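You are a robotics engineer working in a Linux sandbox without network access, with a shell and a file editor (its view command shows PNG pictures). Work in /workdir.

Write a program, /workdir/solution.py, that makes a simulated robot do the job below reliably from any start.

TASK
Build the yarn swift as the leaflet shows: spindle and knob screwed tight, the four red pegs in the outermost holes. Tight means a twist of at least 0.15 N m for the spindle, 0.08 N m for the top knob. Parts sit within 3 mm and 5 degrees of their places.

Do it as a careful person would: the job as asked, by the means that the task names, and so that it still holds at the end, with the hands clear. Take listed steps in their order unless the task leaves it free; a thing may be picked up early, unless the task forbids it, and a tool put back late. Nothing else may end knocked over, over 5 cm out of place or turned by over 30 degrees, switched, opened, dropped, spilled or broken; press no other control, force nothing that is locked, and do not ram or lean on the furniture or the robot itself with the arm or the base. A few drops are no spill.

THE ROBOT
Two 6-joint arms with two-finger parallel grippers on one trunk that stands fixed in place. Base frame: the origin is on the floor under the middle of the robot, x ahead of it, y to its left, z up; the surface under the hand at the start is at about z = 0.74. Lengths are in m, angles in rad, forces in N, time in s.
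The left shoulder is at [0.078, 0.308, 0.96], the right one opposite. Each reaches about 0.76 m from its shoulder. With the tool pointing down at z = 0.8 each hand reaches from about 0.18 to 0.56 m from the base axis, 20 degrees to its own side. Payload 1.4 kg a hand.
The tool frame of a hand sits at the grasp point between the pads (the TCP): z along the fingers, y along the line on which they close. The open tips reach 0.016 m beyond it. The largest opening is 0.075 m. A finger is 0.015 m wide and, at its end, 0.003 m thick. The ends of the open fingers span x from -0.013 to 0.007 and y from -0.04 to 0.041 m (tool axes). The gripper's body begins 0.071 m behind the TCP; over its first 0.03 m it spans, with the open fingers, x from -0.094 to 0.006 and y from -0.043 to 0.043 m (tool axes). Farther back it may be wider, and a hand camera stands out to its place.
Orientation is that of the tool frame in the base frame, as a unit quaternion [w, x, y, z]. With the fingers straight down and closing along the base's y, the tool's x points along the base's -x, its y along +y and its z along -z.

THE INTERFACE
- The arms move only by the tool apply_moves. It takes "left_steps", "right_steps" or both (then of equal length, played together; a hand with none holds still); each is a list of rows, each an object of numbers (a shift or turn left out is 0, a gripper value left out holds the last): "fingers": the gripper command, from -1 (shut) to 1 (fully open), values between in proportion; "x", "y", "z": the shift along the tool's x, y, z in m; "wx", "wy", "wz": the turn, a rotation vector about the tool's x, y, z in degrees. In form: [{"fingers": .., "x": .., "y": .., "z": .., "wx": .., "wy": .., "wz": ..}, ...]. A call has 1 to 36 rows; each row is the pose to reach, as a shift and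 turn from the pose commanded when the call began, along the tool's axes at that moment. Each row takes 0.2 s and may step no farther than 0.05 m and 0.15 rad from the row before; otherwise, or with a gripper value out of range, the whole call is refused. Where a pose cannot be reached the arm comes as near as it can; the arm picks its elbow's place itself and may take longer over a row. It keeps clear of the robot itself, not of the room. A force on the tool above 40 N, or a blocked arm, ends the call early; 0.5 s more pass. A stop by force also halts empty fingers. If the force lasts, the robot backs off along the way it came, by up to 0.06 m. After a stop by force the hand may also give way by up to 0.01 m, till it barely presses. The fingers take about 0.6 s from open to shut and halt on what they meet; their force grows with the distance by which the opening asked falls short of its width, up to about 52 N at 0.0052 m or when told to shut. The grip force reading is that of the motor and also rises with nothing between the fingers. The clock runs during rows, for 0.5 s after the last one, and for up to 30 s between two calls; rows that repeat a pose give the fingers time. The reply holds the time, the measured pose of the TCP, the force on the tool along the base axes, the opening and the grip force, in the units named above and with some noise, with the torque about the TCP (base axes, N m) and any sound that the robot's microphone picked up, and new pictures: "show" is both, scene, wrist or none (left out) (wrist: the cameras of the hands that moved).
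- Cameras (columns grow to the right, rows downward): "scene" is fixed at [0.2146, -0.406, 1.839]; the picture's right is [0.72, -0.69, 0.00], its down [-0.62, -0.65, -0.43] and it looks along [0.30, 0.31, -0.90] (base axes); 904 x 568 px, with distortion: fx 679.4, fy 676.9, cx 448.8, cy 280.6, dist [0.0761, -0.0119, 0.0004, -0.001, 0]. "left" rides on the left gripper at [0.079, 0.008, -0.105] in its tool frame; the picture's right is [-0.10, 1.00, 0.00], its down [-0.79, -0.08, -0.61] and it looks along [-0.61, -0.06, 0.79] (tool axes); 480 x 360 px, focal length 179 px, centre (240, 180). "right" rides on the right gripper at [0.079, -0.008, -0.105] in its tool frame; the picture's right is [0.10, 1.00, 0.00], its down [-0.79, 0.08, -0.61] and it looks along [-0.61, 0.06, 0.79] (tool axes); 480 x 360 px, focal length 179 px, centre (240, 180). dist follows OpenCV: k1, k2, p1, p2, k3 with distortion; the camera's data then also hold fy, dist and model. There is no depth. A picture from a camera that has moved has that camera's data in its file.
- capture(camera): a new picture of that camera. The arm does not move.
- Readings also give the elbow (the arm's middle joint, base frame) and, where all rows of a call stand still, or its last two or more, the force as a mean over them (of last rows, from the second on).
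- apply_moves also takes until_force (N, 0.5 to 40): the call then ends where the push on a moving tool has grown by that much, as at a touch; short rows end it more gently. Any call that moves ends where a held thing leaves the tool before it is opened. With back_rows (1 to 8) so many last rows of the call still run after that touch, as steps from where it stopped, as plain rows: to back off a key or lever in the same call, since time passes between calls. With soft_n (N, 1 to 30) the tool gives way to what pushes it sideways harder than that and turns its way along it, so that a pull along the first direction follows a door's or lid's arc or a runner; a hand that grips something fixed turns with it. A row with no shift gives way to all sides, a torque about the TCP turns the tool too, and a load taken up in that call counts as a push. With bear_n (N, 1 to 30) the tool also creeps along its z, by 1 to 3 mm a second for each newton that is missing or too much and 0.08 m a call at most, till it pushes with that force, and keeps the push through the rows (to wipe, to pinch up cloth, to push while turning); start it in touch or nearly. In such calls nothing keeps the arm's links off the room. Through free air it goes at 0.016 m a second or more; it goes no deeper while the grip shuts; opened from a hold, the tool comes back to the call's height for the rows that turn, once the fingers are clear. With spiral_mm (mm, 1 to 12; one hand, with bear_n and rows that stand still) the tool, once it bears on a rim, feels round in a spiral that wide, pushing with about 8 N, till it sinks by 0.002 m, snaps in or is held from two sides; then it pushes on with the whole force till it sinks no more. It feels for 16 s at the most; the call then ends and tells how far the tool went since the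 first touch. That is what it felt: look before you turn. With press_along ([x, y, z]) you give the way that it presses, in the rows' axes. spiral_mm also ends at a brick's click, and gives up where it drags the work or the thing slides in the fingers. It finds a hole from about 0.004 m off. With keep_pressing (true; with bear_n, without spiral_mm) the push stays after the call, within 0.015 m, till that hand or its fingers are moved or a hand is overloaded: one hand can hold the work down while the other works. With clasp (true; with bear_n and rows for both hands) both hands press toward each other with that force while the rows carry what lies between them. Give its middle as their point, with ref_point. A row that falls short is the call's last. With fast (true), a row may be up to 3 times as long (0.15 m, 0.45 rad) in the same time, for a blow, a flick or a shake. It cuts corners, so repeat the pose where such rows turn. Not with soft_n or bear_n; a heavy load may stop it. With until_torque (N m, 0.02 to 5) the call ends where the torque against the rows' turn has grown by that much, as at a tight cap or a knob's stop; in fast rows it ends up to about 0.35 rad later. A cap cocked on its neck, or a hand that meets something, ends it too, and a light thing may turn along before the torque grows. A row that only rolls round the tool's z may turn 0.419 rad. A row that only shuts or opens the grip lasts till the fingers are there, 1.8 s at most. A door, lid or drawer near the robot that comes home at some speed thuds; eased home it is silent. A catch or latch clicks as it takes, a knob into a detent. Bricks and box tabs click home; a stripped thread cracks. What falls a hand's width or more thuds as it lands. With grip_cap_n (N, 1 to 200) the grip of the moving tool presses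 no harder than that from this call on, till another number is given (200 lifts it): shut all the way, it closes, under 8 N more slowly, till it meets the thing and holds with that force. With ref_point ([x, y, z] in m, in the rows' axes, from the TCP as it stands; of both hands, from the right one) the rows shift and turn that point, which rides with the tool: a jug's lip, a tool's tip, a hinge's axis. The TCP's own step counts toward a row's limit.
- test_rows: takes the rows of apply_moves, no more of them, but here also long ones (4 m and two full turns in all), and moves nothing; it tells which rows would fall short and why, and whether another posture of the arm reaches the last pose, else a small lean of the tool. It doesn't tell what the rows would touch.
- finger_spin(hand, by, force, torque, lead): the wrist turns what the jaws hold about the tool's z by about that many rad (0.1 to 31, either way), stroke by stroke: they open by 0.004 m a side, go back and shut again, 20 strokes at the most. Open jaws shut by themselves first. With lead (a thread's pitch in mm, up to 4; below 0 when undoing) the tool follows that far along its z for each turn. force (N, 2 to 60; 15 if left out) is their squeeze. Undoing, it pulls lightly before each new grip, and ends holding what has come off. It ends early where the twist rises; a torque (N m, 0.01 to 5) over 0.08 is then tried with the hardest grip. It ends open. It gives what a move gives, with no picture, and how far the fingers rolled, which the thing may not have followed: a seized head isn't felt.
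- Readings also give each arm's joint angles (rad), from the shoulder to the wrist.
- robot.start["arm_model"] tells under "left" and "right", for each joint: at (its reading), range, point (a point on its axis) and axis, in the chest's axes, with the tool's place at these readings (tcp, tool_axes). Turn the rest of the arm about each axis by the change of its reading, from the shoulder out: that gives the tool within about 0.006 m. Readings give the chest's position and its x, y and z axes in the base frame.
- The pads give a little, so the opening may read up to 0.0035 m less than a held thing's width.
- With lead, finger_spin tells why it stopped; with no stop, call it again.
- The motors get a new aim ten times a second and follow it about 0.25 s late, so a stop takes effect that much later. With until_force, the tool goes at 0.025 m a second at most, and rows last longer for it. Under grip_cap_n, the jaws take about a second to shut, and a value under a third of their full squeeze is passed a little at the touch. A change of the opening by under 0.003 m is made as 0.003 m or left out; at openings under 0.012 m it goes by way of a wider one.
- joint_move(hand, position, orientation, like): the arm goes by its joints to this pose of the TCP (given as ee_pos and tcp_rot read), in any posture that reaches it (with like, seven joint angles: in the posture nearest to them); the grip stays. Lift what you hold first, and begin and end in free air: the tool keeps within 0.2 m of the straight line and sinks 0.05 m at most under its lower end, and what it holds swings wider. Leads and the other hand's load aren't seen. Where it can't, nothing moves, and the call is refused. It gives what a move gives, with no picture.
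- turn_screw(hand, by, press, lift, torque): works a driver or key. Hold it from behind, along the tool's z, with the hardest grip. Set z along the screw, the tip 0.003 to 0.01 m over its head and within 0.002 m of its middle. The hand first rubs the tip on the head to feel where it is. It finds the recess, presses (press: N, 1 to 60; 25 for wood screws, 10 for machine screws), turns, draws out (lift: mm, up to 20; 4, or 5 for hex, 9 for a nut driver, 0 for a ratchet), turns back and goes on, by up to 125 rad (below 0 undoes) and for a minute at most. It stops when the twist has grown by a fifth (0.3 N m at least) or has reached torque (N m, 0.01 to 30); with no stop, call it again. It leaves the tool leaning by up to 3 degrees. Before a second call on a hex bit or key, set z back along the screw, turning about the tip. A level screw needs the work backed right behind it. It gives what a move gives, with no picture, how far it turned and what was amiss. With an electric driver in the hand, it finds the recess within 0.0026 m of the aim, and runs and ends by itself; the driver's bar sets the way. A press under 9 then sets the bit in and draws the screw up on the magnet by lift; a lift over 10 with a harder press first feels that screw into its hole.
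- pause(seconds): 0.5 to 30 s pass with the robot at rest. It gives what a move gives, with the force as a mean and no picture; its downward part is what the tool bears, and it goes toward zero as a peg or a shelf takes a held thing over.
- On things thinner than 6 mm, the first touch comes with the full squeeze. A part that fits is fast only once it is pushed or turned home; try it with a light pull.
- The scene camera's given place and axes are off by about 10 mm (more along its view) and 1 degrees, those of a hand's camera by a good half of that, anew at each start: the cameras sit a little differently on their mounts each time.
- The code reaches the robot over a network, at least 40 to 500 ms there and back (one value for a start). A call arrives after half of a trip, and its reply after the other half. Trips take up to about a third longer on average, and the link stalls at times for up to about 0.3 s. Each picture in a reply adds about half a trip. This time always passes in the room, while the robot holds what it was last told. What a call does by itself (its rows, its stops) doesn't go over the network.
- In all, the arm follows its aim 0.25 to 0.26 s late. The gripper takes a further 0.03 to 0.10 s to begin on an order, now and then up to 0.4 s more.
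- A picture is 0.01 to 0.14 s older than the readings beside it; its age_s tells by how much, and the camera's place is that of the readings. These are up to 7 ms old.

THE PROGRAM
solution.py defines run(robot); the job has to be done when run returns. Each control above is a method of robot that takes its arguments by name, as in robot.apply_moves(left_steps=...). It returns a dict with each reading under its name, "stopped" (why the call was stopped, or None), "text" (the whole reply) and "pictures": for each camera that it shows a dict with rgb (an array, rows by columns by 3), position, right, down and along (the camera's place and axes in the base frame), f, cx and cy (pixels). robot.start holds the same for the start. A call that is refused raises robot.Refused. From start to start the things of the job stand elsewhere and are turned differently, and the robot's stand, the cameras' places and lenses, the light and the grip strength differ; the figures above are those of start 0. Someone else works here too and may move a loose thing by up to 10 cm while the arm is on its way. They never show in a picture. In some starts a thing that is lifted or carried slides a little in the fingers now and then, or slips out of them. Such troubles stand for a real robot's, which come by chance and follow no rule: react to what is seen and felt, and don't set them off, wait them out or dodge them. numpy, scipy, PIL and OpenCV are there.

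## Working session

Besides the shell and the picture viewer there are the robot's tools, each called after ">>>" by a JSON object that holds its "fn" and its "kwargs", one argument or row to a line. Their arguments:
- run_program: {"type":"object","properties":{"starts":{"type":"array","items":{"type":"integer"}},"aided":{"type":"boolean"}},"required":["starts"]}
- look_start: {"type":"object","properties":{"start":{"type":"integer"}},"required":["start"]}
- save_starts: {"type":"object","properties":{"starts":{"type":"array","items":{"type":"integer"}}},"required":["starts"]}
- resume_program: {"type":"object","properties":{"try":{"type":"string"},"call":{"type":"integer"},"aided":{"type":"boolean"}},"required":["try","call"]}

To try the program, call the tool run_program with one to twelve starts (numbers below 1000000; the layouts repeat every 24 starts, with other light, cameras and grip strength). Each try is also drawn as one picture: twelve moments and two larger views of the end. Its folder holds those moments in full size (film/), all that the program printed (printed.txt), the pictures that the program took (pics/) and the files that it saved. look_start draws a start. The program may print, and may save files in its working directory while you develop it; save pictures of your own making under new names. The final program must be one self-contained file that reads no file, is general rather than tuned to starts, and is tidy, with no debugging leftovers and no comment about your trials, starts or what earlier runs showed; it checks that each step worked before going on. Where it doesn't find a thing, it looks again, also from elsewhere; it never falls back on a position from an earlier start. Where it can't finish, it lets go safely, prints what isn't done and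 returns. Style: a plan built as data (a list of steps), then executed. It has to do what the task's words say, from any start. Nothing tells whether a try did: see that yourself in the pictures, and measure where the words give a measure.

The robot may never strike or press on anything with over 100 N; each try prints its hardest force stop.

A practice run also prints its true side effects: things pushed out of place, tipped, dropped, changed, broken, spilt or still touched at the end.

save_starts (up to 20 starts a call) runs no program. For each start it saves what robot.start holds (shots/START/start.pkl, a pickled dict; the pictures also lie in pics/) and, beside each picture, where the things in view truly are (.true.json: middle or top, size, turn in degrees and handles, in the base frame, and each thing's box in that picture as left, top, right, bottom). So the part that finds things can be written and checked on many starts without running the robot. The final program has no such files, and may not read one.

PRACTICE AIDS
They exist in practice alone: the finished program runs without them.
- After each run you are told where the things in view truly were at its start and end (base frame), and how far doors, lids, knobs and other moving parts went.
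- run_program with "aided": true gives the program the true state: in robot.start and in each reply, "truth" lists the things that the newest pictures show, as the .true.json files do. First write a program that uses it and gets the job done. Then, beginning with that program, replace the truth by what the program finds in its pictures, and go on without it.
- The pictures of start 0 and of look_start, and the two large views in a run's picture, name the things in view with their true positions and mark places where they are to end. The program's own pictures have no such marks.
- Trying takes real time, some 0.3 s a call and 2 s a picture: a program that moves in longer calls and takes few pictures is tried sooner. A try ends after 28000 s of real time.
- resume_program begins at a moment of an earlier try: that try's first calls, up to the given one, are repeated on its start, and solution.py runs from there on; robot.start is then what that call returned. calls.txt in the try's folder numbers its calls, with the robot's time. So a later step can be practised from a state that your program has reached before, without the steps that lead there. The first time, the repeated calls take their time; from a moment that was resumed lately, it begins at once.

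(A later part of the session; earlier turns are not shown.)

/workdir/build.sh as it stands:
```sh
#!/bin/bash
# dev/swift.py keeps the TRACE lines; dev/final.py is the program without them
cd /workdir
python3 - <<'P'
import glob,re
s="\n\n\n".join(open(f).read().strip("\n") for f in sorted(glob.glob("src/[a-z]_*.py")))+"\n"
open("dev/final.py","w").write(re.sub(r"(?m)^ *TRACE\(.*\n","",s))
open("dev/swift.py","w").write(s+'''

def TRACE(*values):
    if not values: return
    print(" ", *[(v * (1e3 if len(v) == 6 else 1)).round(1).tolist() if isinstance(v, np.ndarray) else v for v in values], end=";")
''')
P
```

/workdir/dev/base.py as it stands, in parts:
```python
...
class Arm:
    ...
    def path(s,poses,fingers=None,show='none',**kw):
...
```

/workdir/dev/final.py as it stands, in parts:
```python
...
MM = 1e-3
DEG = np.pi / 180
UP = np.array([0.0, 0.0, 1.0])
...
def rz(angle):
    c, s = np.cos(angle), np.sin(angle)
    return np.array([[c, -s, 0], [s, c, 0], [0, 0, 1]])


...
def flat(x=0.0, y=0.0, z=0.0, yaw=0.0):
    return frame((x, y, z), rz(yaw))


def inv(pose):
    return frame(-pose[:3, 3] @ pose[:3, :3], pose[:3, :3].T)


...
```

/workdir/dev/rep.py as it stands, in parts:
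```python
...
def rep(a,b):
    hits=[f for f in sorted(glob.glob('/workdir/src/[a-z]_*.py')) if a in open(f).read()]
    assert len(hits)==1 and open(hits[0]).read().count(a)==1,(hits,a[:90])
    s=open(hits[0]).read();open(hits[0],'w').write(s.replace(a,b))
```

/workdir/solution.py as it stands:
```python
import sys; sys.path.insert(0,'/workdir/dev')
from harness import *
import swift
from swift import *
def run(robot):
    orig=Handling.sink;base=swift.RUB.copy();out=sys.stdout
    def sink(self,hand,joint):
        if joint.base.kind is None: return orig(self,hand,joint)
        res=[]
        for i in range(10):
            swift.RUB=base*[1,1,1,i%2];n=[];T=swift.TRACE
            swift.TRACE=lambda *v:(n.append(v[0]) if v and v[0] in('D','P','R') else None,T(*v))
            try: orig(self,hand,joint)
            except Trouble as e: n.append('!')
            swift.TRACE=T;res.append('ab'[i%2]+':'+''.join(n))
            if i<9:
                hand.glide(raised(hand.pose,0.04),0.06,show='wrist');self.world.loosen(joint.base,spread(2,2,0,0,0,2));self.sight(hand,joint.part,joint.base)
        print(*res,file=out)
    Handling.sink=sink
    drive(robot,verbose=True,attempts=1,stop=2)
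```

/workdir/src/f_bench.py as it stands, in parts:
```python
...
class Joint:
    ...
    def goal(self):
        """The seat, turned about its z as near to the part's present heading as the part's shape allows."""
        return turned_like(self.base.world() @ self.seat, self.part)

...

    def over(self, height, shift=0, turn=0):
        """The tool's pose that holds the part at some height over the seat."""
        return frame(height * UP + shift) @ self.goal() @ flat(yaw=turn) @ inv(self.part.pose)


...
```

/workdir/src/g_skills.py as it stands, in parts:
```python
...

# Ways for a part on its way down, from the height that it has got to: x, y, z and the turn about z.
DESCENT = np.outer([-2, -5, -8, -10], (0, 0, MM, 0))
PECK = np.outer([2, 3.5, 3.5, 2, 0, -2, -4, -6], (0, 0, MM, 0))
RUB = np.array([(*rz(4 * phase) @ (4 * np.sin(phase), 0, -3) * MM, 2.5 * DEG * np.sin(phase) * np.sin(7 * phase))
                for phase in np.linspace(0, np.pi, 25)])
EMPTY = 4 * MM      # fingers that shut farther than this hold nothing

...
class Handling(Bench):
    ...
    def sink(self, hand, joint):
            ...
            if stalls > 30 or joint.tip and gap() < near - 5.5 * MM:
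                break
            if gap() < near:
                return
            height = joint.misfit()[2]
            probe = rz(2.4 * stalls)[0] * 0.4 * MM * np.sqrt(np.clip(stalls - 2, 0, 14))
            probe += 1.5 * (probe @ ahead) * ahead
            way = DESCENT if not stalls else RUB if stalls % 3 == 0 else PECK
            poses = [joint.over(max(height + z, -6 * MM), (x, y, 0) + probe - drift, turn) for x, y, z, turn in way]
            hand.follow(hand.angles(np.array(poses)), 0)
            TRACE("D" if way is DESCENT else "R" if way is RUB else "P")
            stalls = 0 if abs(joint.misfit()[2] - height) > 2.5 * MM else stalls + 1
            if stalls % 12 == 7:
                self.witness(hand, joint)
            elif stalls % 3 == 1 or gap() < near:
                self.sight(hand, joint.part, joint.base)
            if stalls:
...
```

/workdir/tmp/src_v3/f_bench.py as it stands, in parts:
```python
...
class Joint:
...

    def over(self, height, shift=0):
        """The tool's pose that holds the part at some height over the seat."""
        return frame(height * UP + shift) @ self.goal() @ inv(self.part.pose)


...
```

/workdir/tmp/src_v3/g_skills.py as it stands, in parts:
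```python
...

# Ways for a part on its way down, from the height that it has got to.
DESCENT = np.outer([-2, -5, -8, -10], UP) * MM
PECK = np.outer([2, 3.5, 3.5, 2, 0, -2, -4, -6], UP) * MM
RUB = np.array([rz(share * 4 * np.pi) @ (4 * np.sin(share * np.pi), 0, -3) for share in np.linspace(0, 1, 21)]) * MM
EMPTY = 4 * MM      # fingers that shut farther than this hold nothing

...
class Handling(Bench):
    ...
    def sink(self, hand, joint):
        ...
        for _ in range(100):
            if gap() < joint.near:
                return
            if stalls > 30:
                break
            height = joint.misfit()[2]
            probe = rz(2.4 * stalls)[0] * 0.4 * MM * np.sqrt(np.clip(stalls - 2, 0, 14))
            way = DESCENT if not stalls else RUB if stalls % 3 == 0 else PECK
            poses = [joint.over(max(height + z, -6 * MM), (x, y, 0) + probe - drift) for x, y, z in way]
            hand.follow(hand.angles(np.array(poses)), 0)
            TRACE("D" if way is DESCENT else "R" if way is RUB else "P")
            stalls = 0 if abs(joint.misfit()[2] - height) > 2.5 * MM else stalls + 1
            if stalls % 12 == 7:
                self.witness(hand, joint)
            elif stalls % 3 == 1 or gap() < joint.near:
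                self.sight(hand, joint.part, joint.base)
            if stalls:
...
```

```bash
cd /workdir && cat dev/rep.py && python3 - <<'E'
import sys; sys.path.insert(0,'dev')
from rep import rep
rep('src/g_skills.py','''# Ways for a part on its way down, from the height that it has got to: x, y, z and the turn about z.
DESCENT = np.outer([-2, -5, -8, -10], (0, 0, MM, 0))
PECK = np.outer([2, 3.5, 3.5, 2, 0, -2, -4, -6], (0, 0, MM, 0))
RUB = np.array([(*rz(4 * phase) @ (4 * np.sin(phase), 0, -3) * MM, 2.5 * DEG * np.sin(phase) * np.sin(7 * phase))
                for phase in np.linspace(0, np.pi, 25)])
''','''# Ways for a part on its way down, from the height that it has got to.
DESCENT = np.outer([-2, -5, -8, -10], UP) * MM
PECK = np.outer([2, 3.5, 3.5, 2, 0, -2, -4, -6], UP) * MM
RUB = np.array([rz(4 * phase) @ (4 * np.sin(phase), 0, -3) for phase in np.linspace(0, np.pi, 21)]) * MM
''')
rep('src/g_skills.py','''(x, y, 0) + probe - drift, turn) for x, y, z, turn in way]''','''(x, y, 0) + probe - drift) for x, y, z in way]''')
rep('src/f_bench.py','''    def over(self, height, shift=0, turn=0):''','''    def over(self, height, shift=0):''')
rep('src/f_bench.py','''@ self.goal() @ flat(yaw=turn) @ inv(self.part.pose)''','''@ self.goal() @ inv(self.part.pose)''')
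E
./build.sh && python3 dev/lint.py; cp dev/final.py solution.py; wc -l solution.py; cat src/c_vision.py
```

```text
import glob
def rep(a,b):
    hits=[f for f in sorted(glob.glob('/workdir/src/[a-z]_*.py')) if a in open(f).read()]
    assert len(hits)==1 and open(hits[0]).read().count(a)==1,(hits,a[:90])
    s=open(hits[0]).read();open(hits[0],'w').write(s.replace(a,b))
2094 lines
2094 solution.py
# ---------------------------------------------------------------------------------------------
# Pictures
# ---------------------------------------------------------------------------------------------

RANDOM = np.random.default_rng(0)


def colour(rgb):
    """Brightness, warmth and greenness, on the scale of COLOURS."""
    red, green, blue = np.moveaxis(np.log(np.maximum(rgb, 0) + 8), -1, 0)
    return np.stack([(red + green + blue) / 3, red - blue, 1.2 * (2 * green - red - blue)], -1)


def ramp(values, low, high):
    return np.clip((values - low) / (high - low), 0, 1)


def lookup(image, pixels, method=cv2.INTER_LINEAR):
    pixels = pixels.astype(np.float32)
    return cv2.remap(image, pixels[..., 0], pixels[..., 1], method, borderMode=cv2.BORDER_REPLICATE)


class Picture:
    def __init__(self, data):
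        self.rgb = data["rgb"].astype(np.float32)
        self.light = self.rgb ** 2 / 255
        self.focal = data["f"]
        self.centre = np.array([data["cx"], data["cy"]]) - 0.5
        self.size = np.array(self.rgb.shape[1::-1])

    def project(self, points):
        return points[..., :2] / np.maximum(points[..., 2:], 1e-6) * self.focal + self.centre

    def rays(self, pixels):
        return np.c_[(pixels - self.centre) / self.focal, np.ones(len(pixels))]

    def holds(self, pixels, border=5):
        return ((pixels > border) & (pixels < self.size - 1 - border)).all(-1)

    @cached_property
    def colours(self):
        """The colour of each pixel, with the tint of the grey things taken out."""
        colours = colour(cv2.GaussianBlur(self.rgb, (0, 0), 1.0))
        tint = np.array([-0.07, 0.02])
        for _ in range(3):
            tint = np.median(colours[(abs(colours[..., 1:] - tint) < [0.3, 0.2]).all(-1)][:, 1:], 0)
        return (colours - np.r_[0, tint]).astype(np.float32)

    def likeness(self, material):
        """How much each pixel looks like the material, and whether it tells at all."""
        bright, warm, green = np.moveaxis(self.colours, -1, 0)
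        wood, tells = ramp(warm, 0.25, 0.45), np.ones_like(warm)
        if material == TABLE:
            return ramp(green, 0.12, 0.3) * (1 - wood), 1 - wood
        if material == BRASS:
            return ramp(warm, 0.4, 0.7) * ramp(green, 0.25, 0.45), tells
        if material == WHITE:
            return bright / 0.8, 1 - wood
        if material == BLACK:
            return np.minimum(warm, 0.1) * 2 - bright / 0.8, 1 - wood
        if material == PINE:
            return wood * ramp(green, 0.01, 0.09) * ramp(green, 0.6, 0.4), tells
        return wood * ramp(green, 0.06, -0.02) * ramp(green, -0.4, -0.25), tells


@dataclass
class Edges:
    """Points on the predicted edges in a picture, and the real edges found across each."""
    owner: np.ndarray
    along: np.ndarray       # the point's x in the frame of its owner
    mark: np.ndarray        # whether its edge runs across that x, so that it fixes a bar lengthwise
    crease: np.ndarray      # whether it lies between two faces of its owner
    pixels: np.ndarray
    normals: np.ndarray
    slopes: np.ndarray      # how far each state of the filter shifts the point, in pixels
    noise: np.ndarray
    weight: np.ndarray
    places: np.ndarray      # half-pixel steps across the edge, refined at the real edges
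    strength: np.ndarray

    @classmethod
    def none(cls, states):
        return cls(np.zeros(0, int), np.zeros(0), *np.zeros((2, 0), bool), *np.zeros((2, 0, 2)),
                   np.zeros((0, states)), *np.zeros((2, 0)), *np.zeros((2, 0, 1)))

    def __len__(self):
        return len(self.owner)

    def __getitem__(self, chosen):
        return Edges(*(values[chosen] for values in vars(self).values()))

    def nearest(self, shift, blur):
        """The place of the best real edge near each shifted point, and how well it fits."""
        fit = self.strength * np.exp(-0.5 * ((self.places - shift[:, None]) / blur) ** 2)
        best = np.arange(len(self)), fit.argmax(1)
        return self.places[best], fit[best]

    def confirmed(self, step):
        return self.nearest(self.slopes @ step, 0.4 + self.noise[:, None])[1] > 0.35

    def search(self, cov, start):
        """The likely change of the state that lays most points on real edges, and their number."""
        root = np.linalg.cholesky(cov + 1e-14 * np.eye(len(cov)))
        effect = self.slopes @ root
        basis = root @ np.linalg.eigh(effect.T @ effect)[1][:, -7:]
        effect, shift = self.slopes @ basis, self.slopes @ start
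        span = self.places.shape[1]
        steps = (np.arange(span) - span // 2) / 2
        rows = np.arange(len(self)) * (span + 2)
        best, mean, scatter = np.zeros(7), np.zeros(7), 1.5 * np.eye(7)
        first = np.clip(np.sqrt((effect ** 2).sum(1).mean()) / 2, 0.6, 4)
        for blur in np.geomspace(first, 0.6, int(3 + 2.5 * first)):
            kernel = np.exp(-0.5 * ((steps[:, None] - steps) / blur) ** 2)
            table = np.pad(np.minimum(self.strength @ kernel, 1), ((0, 0), (1, 1))).ravel()
            trials = np.vstack([0 * best, best, RANDOM.multivariate_normal(mean, scatter, 250)])
            columns = np.clip(2 * (shift + trials @ effect.T) + span // 2 + 1.5, 0, span + 1).astype(int)
            scores = table[rows + columns].sum(1) - 0.5 * (trials ** 2).sum(1)
            elite = trials[np.argsort(-scores)[:25]]
            scatter = 0.25 * scatter + 0.75 * (elite - mean).T @ (elite - mean) / len(elite)
            best, mean = elite[0], elite.mean(0)
        step, _ = self.solve(cov, -start, start + basis @ best)
        return step, self.nearest(self.slopes @ step, 0.25 + self.noise[:, None])[1].sum()

    def solve(self, cov, gone, step):
        """A robust Kalman update from step on, for a state that lies by gone off its prior mean."""
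        for blur in (1.0, 0.7, 0.5, 0.4):
            places, fit = self.nearest(self.slopes @ step, blur + self.noise[:, None])
            weighted = self.slopes.T * (self.weight * fit)
            after = np.linalg.solve(np.eye(len(cov)) + cov @ weighted @ self.slopes, cov)
            step = after @ (weighted @ (places + self.slopes @ gone)) - gone
        return step, (after + after.T) / 2


def scan(picture, pixels, normals, materials, sides, reach):
    """Looks across predicted edges for real ones with the right change of colour."""
    steps = np.arange(-2 * reach - 5, 2 * reach + 6) / 2
    grid = pixels[:, None] + steps[:, None] * normals[:, None]
    along = (normals[:, ::-1] * [1, -1])[:, None]
    light = sum(lookup(picture.light, grid + k * along, cv2.INTER_CUBIC) for k in (-1, 0, 1)) / 3
    pairs = (light[:, 1:] + light[:, :-1]) / 2
    rise = np.linalg.norm(pairs[:, 5:-2] - pairs[:, 2:-5], axis=2)
    before, here, after = rise[:, :-2], rise[:, 1:-1], rise[:, 2:]
    places = steps[5:-5] + np.clip((before - after) / np.minimum(before - 2 * here + after, -1e-6), -1, 1) / 4
    shades = colour(np.sqrt(255 * np.maximum(pairs, 0)))
    change = shades[:, 9:] - shades[:, :-9]
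    expected = COLOURS[materials[1]] - COLOURS[materials[0]]
    expected[:, 0] -= sides[1] * 1.0 - sides[0]
    hue = (expected[:, 1:] ** 2).sum(1, keepdims=True)
    by_hue = ramp((change[..., 1:] * expected[:, None, 1:]).sum(2) / np.maximum(hue, 1e-6), 0.15, 0.4)
    by_shade = ramp(change[..., 0] * np.sign(expected[:, :1]), 0.08, 0.3)
    by_any = ramp(np.linalg.norm(change, axis=2), 0.15, 0.5)
    gleam = (materials == SHEEN).any(0) & (materials == STEEL).any(0)
    loose = np.isin(materials, (UNKNOWN, STEEL, SHEEN, WHITE)).any(0) & ~gleam
    plain = np.isin(materials, (HOLE, GRIPPER)).any(0) | (hue[:, 0] < 0.1)
    strength = np.select([(loose | plain & (abs(expected[:, 0]) < 0.35))[:, None], plain[:, None]],
                         [by_any, by_shade], by_hue)
    strongest = cv2.dilate(here, np.ones((1, 9)))
    return places, strength * ((here >= before) & (here > after)) * ramp(here / (strongest + 1e-6), 0.4, 0.9)


# ---------------------------------------------------------------------------------------------
# The estimate of the world
# ---------------------------------------------------------------------------------------------

class Node:
    """A frame with a pose in its parent. Its error, a twist in its own axes, is part of the filter."""

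    def __init__(self, name, parent, pose, shape=None, kind=None):
        self.name, self.parent, self.pose, self.kind = name, parent, pose, kind
        self.shape = kind.shape if kind else shape
        self.states = None
        self.stray = None       # how it may get displaced unnoticed, as a covariance
        self.play = None        # how far it may wander from one picture to the next, as standard deviations
        self.steady = False     # whether pictures serve only to tell that it has not strayed
        self.known = True

    def world(self):
        return self.parent.world() @ self.pose if self.parent else self.pose

    def under(self, node):
        return self is node or self.parent is not None and self.parent.under(node)

    def found(self):
        return self.known and (self.parent is None or self.parent.found())

    def motions(self):
        return adjoint(self.world())

    def correct(self, step):
        self.pose = self.pose @ nudge(step)


class Tool(Node):
    """A tool frame at the end of joints whose readings are off by a lasting and a passing error."""
    OFFSETS = np.array([0.012, 0.01, 0.01, 0.04, 0.035, 0.035])
    WOBBLE = np.array([0.004, 0.003, 0.003, 0.005, 0.004, 0.004])

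    def __init__(self, side, parent, angles):
        super().__init__(side, parent, None, PALM)
        self.angles, self.errors = angles, np.zeros(12)
        self.errors[3] = 0.05
        self.correct(0)

    def offsets(self):
        return self.errors[:6] + self.errors[6:]

    def motions(self):
        return np.tile(adjoint(self.parent.world()) @ self.screws, 2)

    def correct(self, step):
        self.errors = self.errors + step
        self.pose, self.screws = forward(self.name, self.angles + self.offsets())


class Sighting:
    """The edge points of a thing that a picture should show, and those of them that it does."""

    def __init__(self, edges, hits):
        self.edges, self.hits, self.count = edges, hits, len(hits)
        self.share = hits.mean() if self.count else 0.0
        self.score = self.count * (2 * self.share - 1)

    def __getitem__(self, chosen):
        return Sighting(self.edges[chosen], self.hits[chosen])

    @property
    def marks(self):
        return self[self.edges.mark]

    @property
    def merit(self):
        return self.score + 2 * self.marks.score

    def missing(self, kind):
        """Whether so little of the thing shows that it cannot be there. Steel and black never show well."""
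        return self.count >= 20 and self.share < (0.25 if kind.material in (STEEL, BLACK) else 0.4)

    def convincing(self, kind):
        return self.count >= 25 and self.share > (0.55 if kind.material == STEEL else 0.65)


class World:
    """Where everything is, in the frame of the work board: the origin lies in the middle of its top."""

    def __init__(self):
        self.nodes, self.cov = [], np.zeros((0, 0))
        self.board = self.add(Node("board", None, np.eye(4), BOARD))
        self.table = self.add(Node("table", self.board, np.eye(4), TABLE_TOP))
        self.holders = [self.add(Node(name, self.board, *holder)) for name, holder in HOLDERS.items()]
        self.trunk = self.add(Node("trunk", None, flat(-0.43, -0.06, -0.748)), spread(60, 100, 3, 0.1, 0.1, 2.5))

    def add(self, node, sigmas=None):
        self.nodes.append(node)
        if sigmas is not None:
            node.states = slice(len(self.cov), len(self.cov) + len(sigmas))
            self.cov = np.pad(self.cov, (0, len(sigmas)))
            self.loosen(node, sigmas)
        return node

    def bodies(self):
        return [node for node in self.nodes if node.shape and node.found()]

    def memory(self):
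        return self.cov.copy(), [dict(vars(node)) for node in self.nodes]

    def recall(self, memory):
        self.cov = memory[0].copy()
        for node, state in zip(self.nodes, memory[1]):
            vars(node).update(state)

    def jacobian(self, node):
        """The twist of a node for each state of the filter."""
        result = np.zeros((6, len(self.cov)))
        while node:
            if node.states:
                result[:, node.states] = node.motions()
            node = node.parent
        return result

    def correct(self, step):
        for node in self.nodes:
            if node.states:
                node.correct(step[node.states])

    def widened(self, cov, node, extra):
        cov = cov.copy()
        cov[node.states, node.states] += extra
        return cov

    def loosen(self, node, sigmas):
        self.cov = self.widened(self.cov, node, np.diag(sigmas ** 2))

    def reset(self, node, parent, pose, sigmas):
        """Forgets what was known of a node and puts it somewhere anew."""
        node.parent, node.pose, node.known, node.steady, node.play = parent, pose, True, False, None
        self.cov[node.states] = self.cov[:, node.states] = 0
        self.loosen(node, sigmas)

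    def reparent(self, node, parent):
        """Lets a node move with another parent from now on."""
        change = np.eye(len(self.cov))
        change[node.states] = adjoint(inv(node.world())) @ (self.jacobian(node) - self.jacobian(parent))
        self.cov = change @ self.cov @ change.T
        node.parent, node.pose, node.steady, node.play = parent, inv(parent.world()) @ node.world(), False, None

    def relative(self, node, other, axes):
        """The twist of node against other, in the frame axes, for each state of the filter."""
        return adjoint(inv(axes)) @ (self.jacobian(node) - self.jacobian(other))

    def inform(self, slopes, misses, sigmas):
        """A Kalman update with something that is known apart from the pictures."""
        gain = np.linalg.solve(slopes @ self.cov @ slopes.T + np.diag(np.square(sigmas)), slopes @ self.cov).T
        self.correct(gain @ misses)
        self.cov = self.cov - gain @ slopes @ self.cov

    def move(self, tool, angles):
        """Takes new joint readings; the passing errors change the more, the farther the arm went."""
        passing = slice(tool.states.start + 6, tool.states.stop)
        kept = np.exp(-abs(angles - tool.angles).max() / 0.25)
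        self.cov[passing] *= kept
        self.cov[:, passing] *= kept
        self.cov[passing, passing] += np.diag(tool.WOBBLE ** 2 * (1.2 - kept ** 2))
        tool.angles = angles
        tool.correct(np.r_[np.zeros(6), (kept - 1) * tool.errors[6:]])

    def cast(self, view, rays, bodies):
        """What the rays of a camera at view meet first: depth, material, normal and the node's number."""
        depth, material = np.full(len(rays), np.inf), np.zeros(len(rays), int)
        normal, owner = np.zeros(rays.shape), np.full(len(rays), -1)
        for node in bodies:
            pose = node.world()
            seen = inv(view) @ pose
            corners = apply(seen, node.shape.corners)
            bounds = corners[:, :2] / np.maximum(corners[:, 2:], 1e-4)
            near = np.flatnonzero(((rays[:, :2] >= bounds.min(0)) & (rays[:, :2] <= bounds.max(0))).all(1))
            if len(near) and corners[:, 2].max() > 0:
                found = node.shape.cast(inv(seen)[:3, 3], rays[near] @ seen[:3, :3])
                first = found[0] < depth[near]
                hit = near[first]
                depth[hit], material[hit], owner[hit] = found[0][first], found[1][first], self.nodes.index(node)
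                normal[hit] = found[2][first] @ pose[:3, :3].T
        return depth, material, normal, owner

    def outlines(self, picture, view, nodes):
        """Evenly spaced points on the edges of the nodes that fall into the picture."""
        rows = [np.zeros((0, 9))]
        for node in nodes:
            seen = inv(view) @ node.world()
            own, steps, lines = node.shape.edges(inv(seen)[:3, 3])
            points = apply(seen, own)
            pixels = picture.project(points)
            mark = abs(unit(steps)[:, 0]) < 0.9
            steps = picture.project(points + steps @ seen[:3, :3].T) - pixels
            spacing = 6 if node is self.board else 1.5 if node.shape.corners.max() < 0.1 else 3
            passed = np.cumsum(np.minimum(np.linalg.norm(steps, axis=1) / spacing, 1)).astype(int)
            kept = (np.diff(passed, prepend=0) > 0) & picture.holds(pixels) & (points[:, 2] > 0.02)
            number = self.nodes.index(node)
            rows.append(np.c_[points, unit(steps[:, ::-1]) * [-1, 1], own[:, 0], mark, 0 * lines + number,
                              lines + 1000 * number][kept])
        rows = np.vstack(rows)
        return rows[:, :3], rows[:, 3:5], rows[:, 5], rows[:, 6] > 0, *rows[:, 7:].astype(int).T

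    def edges(self, picture, camera, nodes, reach=10):
        """The edges of the nodes that the camera should see, matched with the picture."""
        view = camera.world()
        points, normals, along, mark, owner, lines = self.outlines(picture, view, nodes)
        pixels = picture.project(points)
        rays = picture.rays(np.vstack([pixels + k * normals for k in (-2.6, -0.5, 0, 0.5, 2.6)]))
        depth, material, facing, met = (values.reshape(5, len(points), *values.shape[1:])
                                        for values in self.cast(view, rays, self.bodies()))
        own, side = met == owner, facing[..., 2] < 0.6
        alike = (material[:, None] == material) & ((facing[:, None] * facing).sum(-1) > 0.5 * np.isfinite(depth) - 0.01)
        crowded = ~(alike[0, 1] & alike[3, 4])
        border = material[1] != material[3]
        fringe = border & (own[[1, 3]] & side[[1, 3]] & own[[0, 4]] & ~side[[0, 4]]).any(0)
        grounded = border & (own[[0, 4]] & side[[0, 4]] & (depth[[4, 0]] < depth[2] + 0.008)).any(0)
        outline = (own | (depth > points[:, 2] - 0.005)).all(0) & (material[0] != material[4]) & ~fringe
        crease = own.all(0) & ~border & ~crowded & (material[0] != BRASS)
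        kept = (depth[2] > points[:, 2] - MM) & own[[1, 3]].any(0) & ~alike[1, 3] & (outline | crease)
        if not kept.any():
            return Edges.none(len(self.cov))
        noise = np.where(crowded | grounded | (material == STEEL).any(0), 0.55, 0.25)[kept]
        points, pixels, normals, along, mark, crease, owner, lines = (
            values[kept] for values in (points, pixels, normals, along, mark, crease, owner, lines))
        material, sides = material[[0, 4]][:, kept], side[[0, 4]][:, kept]
        noise[owner == self.nodes.index(self.board)] = 0.6
        _, line, counts = np.unique(lines, return_inverse=True, return_counts=True)
        pull = np.c_[normals, -(normals * points[:, :2]).sum(1) / points[:, 2]] * picture.focal / points[:, 2:]
        pull, slopes = np.c_[pull, np.cross(points, pull)], np.zeros((len(points), len(self.cov)))
        for number in np.unique(owner):
            slopes[owner == number] = pull[owner == number] @ self.relative(self.nodes[number], camera, view)
        weight = 1 / (noise ** 2 * (1 + 0.12 * counts[line]))
        return Edges(owner, along, mark, crease, pixels, normals, slopes, noise, weight,
                     *scan(picture, pixels, normals, material, sides, reach))

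    def locate(self, picture, camera, nodes):
        """Brings the camera's pose near enough to the truth that single edges can be told apart."""
        def agreement():
            edges = self.edges(picture, camera, nodes)
            return edges.confirmed(edges.search(self.cov, np.zeros(len(self.cov)))[0]).mean() if len(edges) > 60 else 1

        before, memory = agreement(), self.memory()
        for sigma in (0.004, 0.012, 0.03) if before < 0.7 else ():
            self.loosen(camera.parent, np.repeat([0, sigma], 6))
            self.adjust(picture, camera, nodes, self.cov, (30, 12))
            if agreement() > max(before + 0.15, 0.65):
                return
            self.recall(memory)

    def observe(self, picture, camera, focus=()):
        """Corrects the estimate with a picture, and tells how well each part in it was seen."""
        nodes = [self.board, *self.holders] + [node for node in self.bodies() if node.kind]
        for node in nodes:
            if node.play is not None:
                self.loosen(node, node.play)
        self.locate(picture, camera, [node for node in nodes if node.under(self.board)])
        edges = self.edges(picture, camera, nodes)
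        prior, strayed = self.cov, set()
        step = still = np.zeros(len(prior))

        def members(node, apart):
            inner = [other for other in apart if other.under(node) and other is not node]
            return np.isin(edges.owner, [number for number, other in enumerate(self.nodes)
                                         if other.under(node) and not any(map(other.under, inner))])

        used = members(self.board, focus)
        if used.any():
            step, _ = edges[used].search(prior, step)
        step, cov = edges[used].solve(prior, still, step)
        movable = [node for node in nodes if node in focus or node.stray is not None]
        for node in sorted(movable, key=lambda node: not any(map(node.under, focus))):
            chosen = members(node, movable)
            part = edges[chosen]
            if len(part) < 10 or used[chosen].all() and (len(part) < 30 or part.confirmed(step).mean() > 0.6):
                continue
            near, score = part.search(cov, step)
            if node.stray is not None:
                wider, better = part.search(self.widened(cov, node, node.stray), near)
                if better > score + 3 + 0.1 * len(part) and part.confirmed(wider).mean() > 0.5:
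                    prior, near = self.widened(prior, node, node.stray), wider
                    strayed.add(node)
            if node in strayed or not node.steady:
                used |= chosen
                step, cov = edges[used].solve(prior, still, near)
        self.correct(step)
        if len(edges) and abs(edges.slopes @ step).max() > 1:
            edges = self.edges(picture, camera, nodes, reach=3)
            idle = [number for number, node in enumerate(self.nodes) if node.steady and node not in strayed]
            step, cov = edges[~np.isin(edges.owner, idle)].solve(prior, step, still)
            self.correct(step)
        self.cov = cov
        TRACE(*["STRAYED " + node.name for node in strayed])
        return Sighting(edges, edges.confirmed(step))[~edges.crease]

    def of(self, sighting, node):
        """The share of a sighting that belongs to a node and to what sits on it."""
        numbers = [number for number, other in enumerate(self.nodes) if other.under(node)]
        return sighting[np.isin(sighting.edges.owner, numbers)]

    def adjust(self, picture, camera, nodes, cov, reaches):
        """Fits the edges of some nodes alone, from afar; returns the covariance after it."""
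        gone = step = np.zeros(len(cov))
        for reach in reaches:
            edges = self.edges(picture, camera, nodes, reach)
            if len(edges) < 10:
                return cov, Sighting(edges, np.zeros(len(edges)))
            step = edges.search(cov * (reach / reaches[0]) ** 2, 0 * step)[0] if reach > 3 else 0 * step
            step, after = edges.solve(cov, gone, step)
            self.correct(step)
            gone = gone + step
        return after, Sighting(edges, edges.confirmed(step))

    def register(self, picture, camera):
        """Finds the board in a picture, from any first guess; tells whether that has worked."""
        memory = self.memory()
        for _ in range(5):
            self.frame_board(picture, camera)
            self.cov, seen = self.adjust(picture, camera, [self.board], self.cov, (8, 3))
            TRACE("register", seen.count, round(seen.share, 2))
            if seen.count >= 25 and seen.share > 0.6:
                return True
            self.recall(memory)
        return False

    def frame_board(self, picture, camera):
        """Lays the board's outline roughly on the border between the felt and the table."""
        view = camera.world()
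        pixels = RANDOM.uniform(0, picture.size - 1, (4000, 2))
        green, tells = (lookup(image, pixels[None])[0] for image in picture.likeness(TABLE))
        rays = picture.rays(pixels)
        free = np.isinf(self.cast(view, rays, [node for node in self.bodies() if not node.under(self.board)])[0])
        kept = free & (tells > 0.9) & (rays @ view[2, :3] < -0.45)
        rays, green = rays[kept], green[kept]
        slopes = self.relative(camera, self.board, view)
        prior = slopes @ self.cov @ slopes.T
        mean, scatter = np.zeros(6), prior
        for soft in np.geomspace(0.02, 0.002, 16):
            trials = RANDOM.multivariate_normal(mean, scatter, 300)
            eyes = apply(view, trials[:, :3])[:, :, None]
            aims = view[:3, :3] @ Rotation.from_rotvec(trials[:, 3:]).as_matrix() @ rays.T
            spots = eyes - aims * eyes[:, 2:] / np.minimum(aims[:, 2:], -0.05)
            beyond = np.maximum(abs(spots[:, 0]) - BOARD_X, abs(spots[:, 1]) - BOARD_Y)
            inside = ramp(beyond, soft, -soft)
            scores = (inside * (0.5 - 2 * green) + (1 - inside) * (2 * green - 1) * ramp(beyond, 0.04, 0.025)).sum(1)
            elite = trials[np.argsort((trials @ np.linalg.inv(prior) * trials).sum(1) - scores)[:30]]
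            scatter = 0.3 * scatter + 0.7 * (elite - mean).T @ (elite - mean) / len(elite)
            mean = elite.mean(0)
        self.inform(slopes, mean, spread(5, 5, 5, 0.8, 0.8, 0.8))

    def lying(self, x, y, yaw=0.0):
        """The pose of a thing that rests at this place on the board, or on the table beside it."""
        beside = abs(x) > BOARD_X or abs(y) > BOARD_Y
        return flat(x, y, -BOARD_THICKNESS * beside, yaw)

    def candidates(self, picture, camera, node):
        """Places on the board where a patch of the node's colour and size shows, the best first."""
        kind = node.kind
        cell = max(3, kind.length / 70) * MM
        xs, ys = np.arange(-0.215, 0.28, cell), np.arange(-0.56, 0.5, cell)
        grid = np.stack(np.meshgrid(xs, ys, [kind.level * MM], indexing="ij"), -1)[:, :, 0]
        pixels = picture.project(apply(inv(camera.world()), grid))
        shown = picture.holds(pixels, 1)
        others = [other for other in self.bodies() if other not in (node, self.board, self.table)]
        shown[shown] = np.isinf(self.cast(camera.world(), picture.rays(pixels[shown]), others)[0])
        like, tells = (lookup(image, pixels) for image in picture.likeness(kind.material))
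        tells = tells * shown
        half = int((kind.length / 2 + 18) * MM / cell)
        u, v = np.mgrid[-half:half + 1, -half:half + 1] * cell / MM

        def mean(weights):
            kernel = (weights / weights.sum()).astype(np.float32)
            total, seen = (cv2.filter2D(image, -1, kernel, borderType=cv2.BORDER_CONSTANT)
                           for image in (like * tells, tells))
            return total / np.maximum(seen, 0.01), seen

        best, turn = np.zeros(shown.shape), np.zeros(shown.shape)
        for yaw in [0] if kind.round else np.arange(0, np.pi, 16 / kind.length):
            along, across = u * np.cos(yaw) + v * np.sin(yaw), v * np.cos(yaw) - u * np.sin(yaw)
            if kind.round:
                beyond, weight = np.hypot(u, v) - kind.width / 2, 1.0
                sectors = [np.cos(np.arctan2(v, u) - angle) > 0.7 for angle in np.arange(0, 360, 60) * DEG]
            else:
                beyond = np.maximum(abs(along) - kind.length / 2, abs(across) - kind.width / 2)
                weight, sectors = 1.0 + 4 * (abs(along) > kind.length / 2 - 15), [True]
            inner, seen = mean(weight * (beyond < -1))
            outer = np.sort([mean(weight * sector * (beyond > 3) * (beyond < 14))[0] for sector in sectors], 0)
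            score = (inner - outer[len(outer) // 2:].mean(0)) * ramp(seen, 0.4, 0.75)
            turn[score > best], best = yaw, np.maximum(best, score)
        peaks = np.argwhere((best > 0.15) & (best == cv2.dilate(best, np.ones((11, 11)))))
        peaks = sorted(map(tuple, peaks), key=lambda peak: -best[peak])[:6]
        return [self.lying(*grid[peak][:2], turn[peak]) for peak in peaks]

    def try_at(self, picture, camera, node, parent, pose, cov, shape=None):
        """Fits a node with what sits on it near a pose, and changes nothing; returns its pose and sighting."""
        memory = self.memory()
        node.parent, node.pose, node.known, node.shape = parent, pose, True, shape or node.shape
        nodes = [other for other in self.bodies() if other.under(node)]
        _, seen = self.adjust(picture, camera, nodes, self.widened(0 * self.cov, node, cov), (10, 5, 3))
        pose = node.pose
        self.recall(memory)
        return pose, seen

    def best_of(self, picture, camera, node, parent, poses, cov):
        """The best of the fits near several poses."""
        fits = [self.try_at(picture, camera, node, parent, pose, cov) for pose in poses]
        return max(fits, key=lambda fit: fit[1].merit)Traceback (most recent call last):
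  File "<stdin>", line 3, in <module>
TypeError: rep() takes 2 positional arguments but 3 were given
```

```bash
cd /workdir && python3 - <<'E'
import sys; sys.path.insert(0,'dev')
from rep import rep
rep('''# Ways for a part on its way down, from the height that it has got to: x, y, z and the turn about z.
DESCENT = np.outer([-2, -5, -8, -10], (0, 0, MM, 0))
PECK = np.outer([2, 3.5, 3.5, 2, 0, -2, -4, -6], (0, 0, MM, 0))
RUB = np.array([(*rz(4 * phase) @ (4 * np.sin(phase), 0, -3) * MM, 2.5 * DEG * np.sin(phase) * np.sin(7 * phase))
                for phase in np.linspace(0, np.pi, 25)])
''','''# Ways for a part on its way down, from the height that it has got to.
DESCENT = np.outer([-2, -5, -8, -10], UP) * MM
PECK = np.outer([2, 3.5, 3.5, 2, 0, -2, -4, -6], UP) * MM
RUB = np.array([rz(4 * phase) @ (4 * np.sin(phase), 0, -3) for phase in np.linspace(0, np.pi, 21)]) * MM
''')
rep('''(x, y, 0) + probe - drift, turn) for x, y, z, turn in way]''','''(x, y, 0) + probe - drift) for x, y, z in way]''')
rep('''    def over(self, height, shift=0, turn=0):''','''    def over(self, height, shift=0):''')
rep('''@ self.goal() @ flat(yaw=turn) @ inv(self.part.pose)''','''@ self.goal() @ inv(self.part.pose)''')
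E
./build.sh && python3 dev/lint.py; cp dev/final.py solution.py; wc -l solution.py; grep -n "RUB\|def over" solution.py; cp solution.py tmp/solution_053.py
```

```text
2093 lines
2093 solution.py
1377:    def over(self, height, shift=0):
1562:RUB = np.array([rz(4 * phase) @ (4 * np.sin(phase), 0, -3) for phase in np.linspace(0, np.pi, 21)]) * MM
1720:            way = DESCENT if not stalls else RUB if stalls % 3 == 0 else PECK
```

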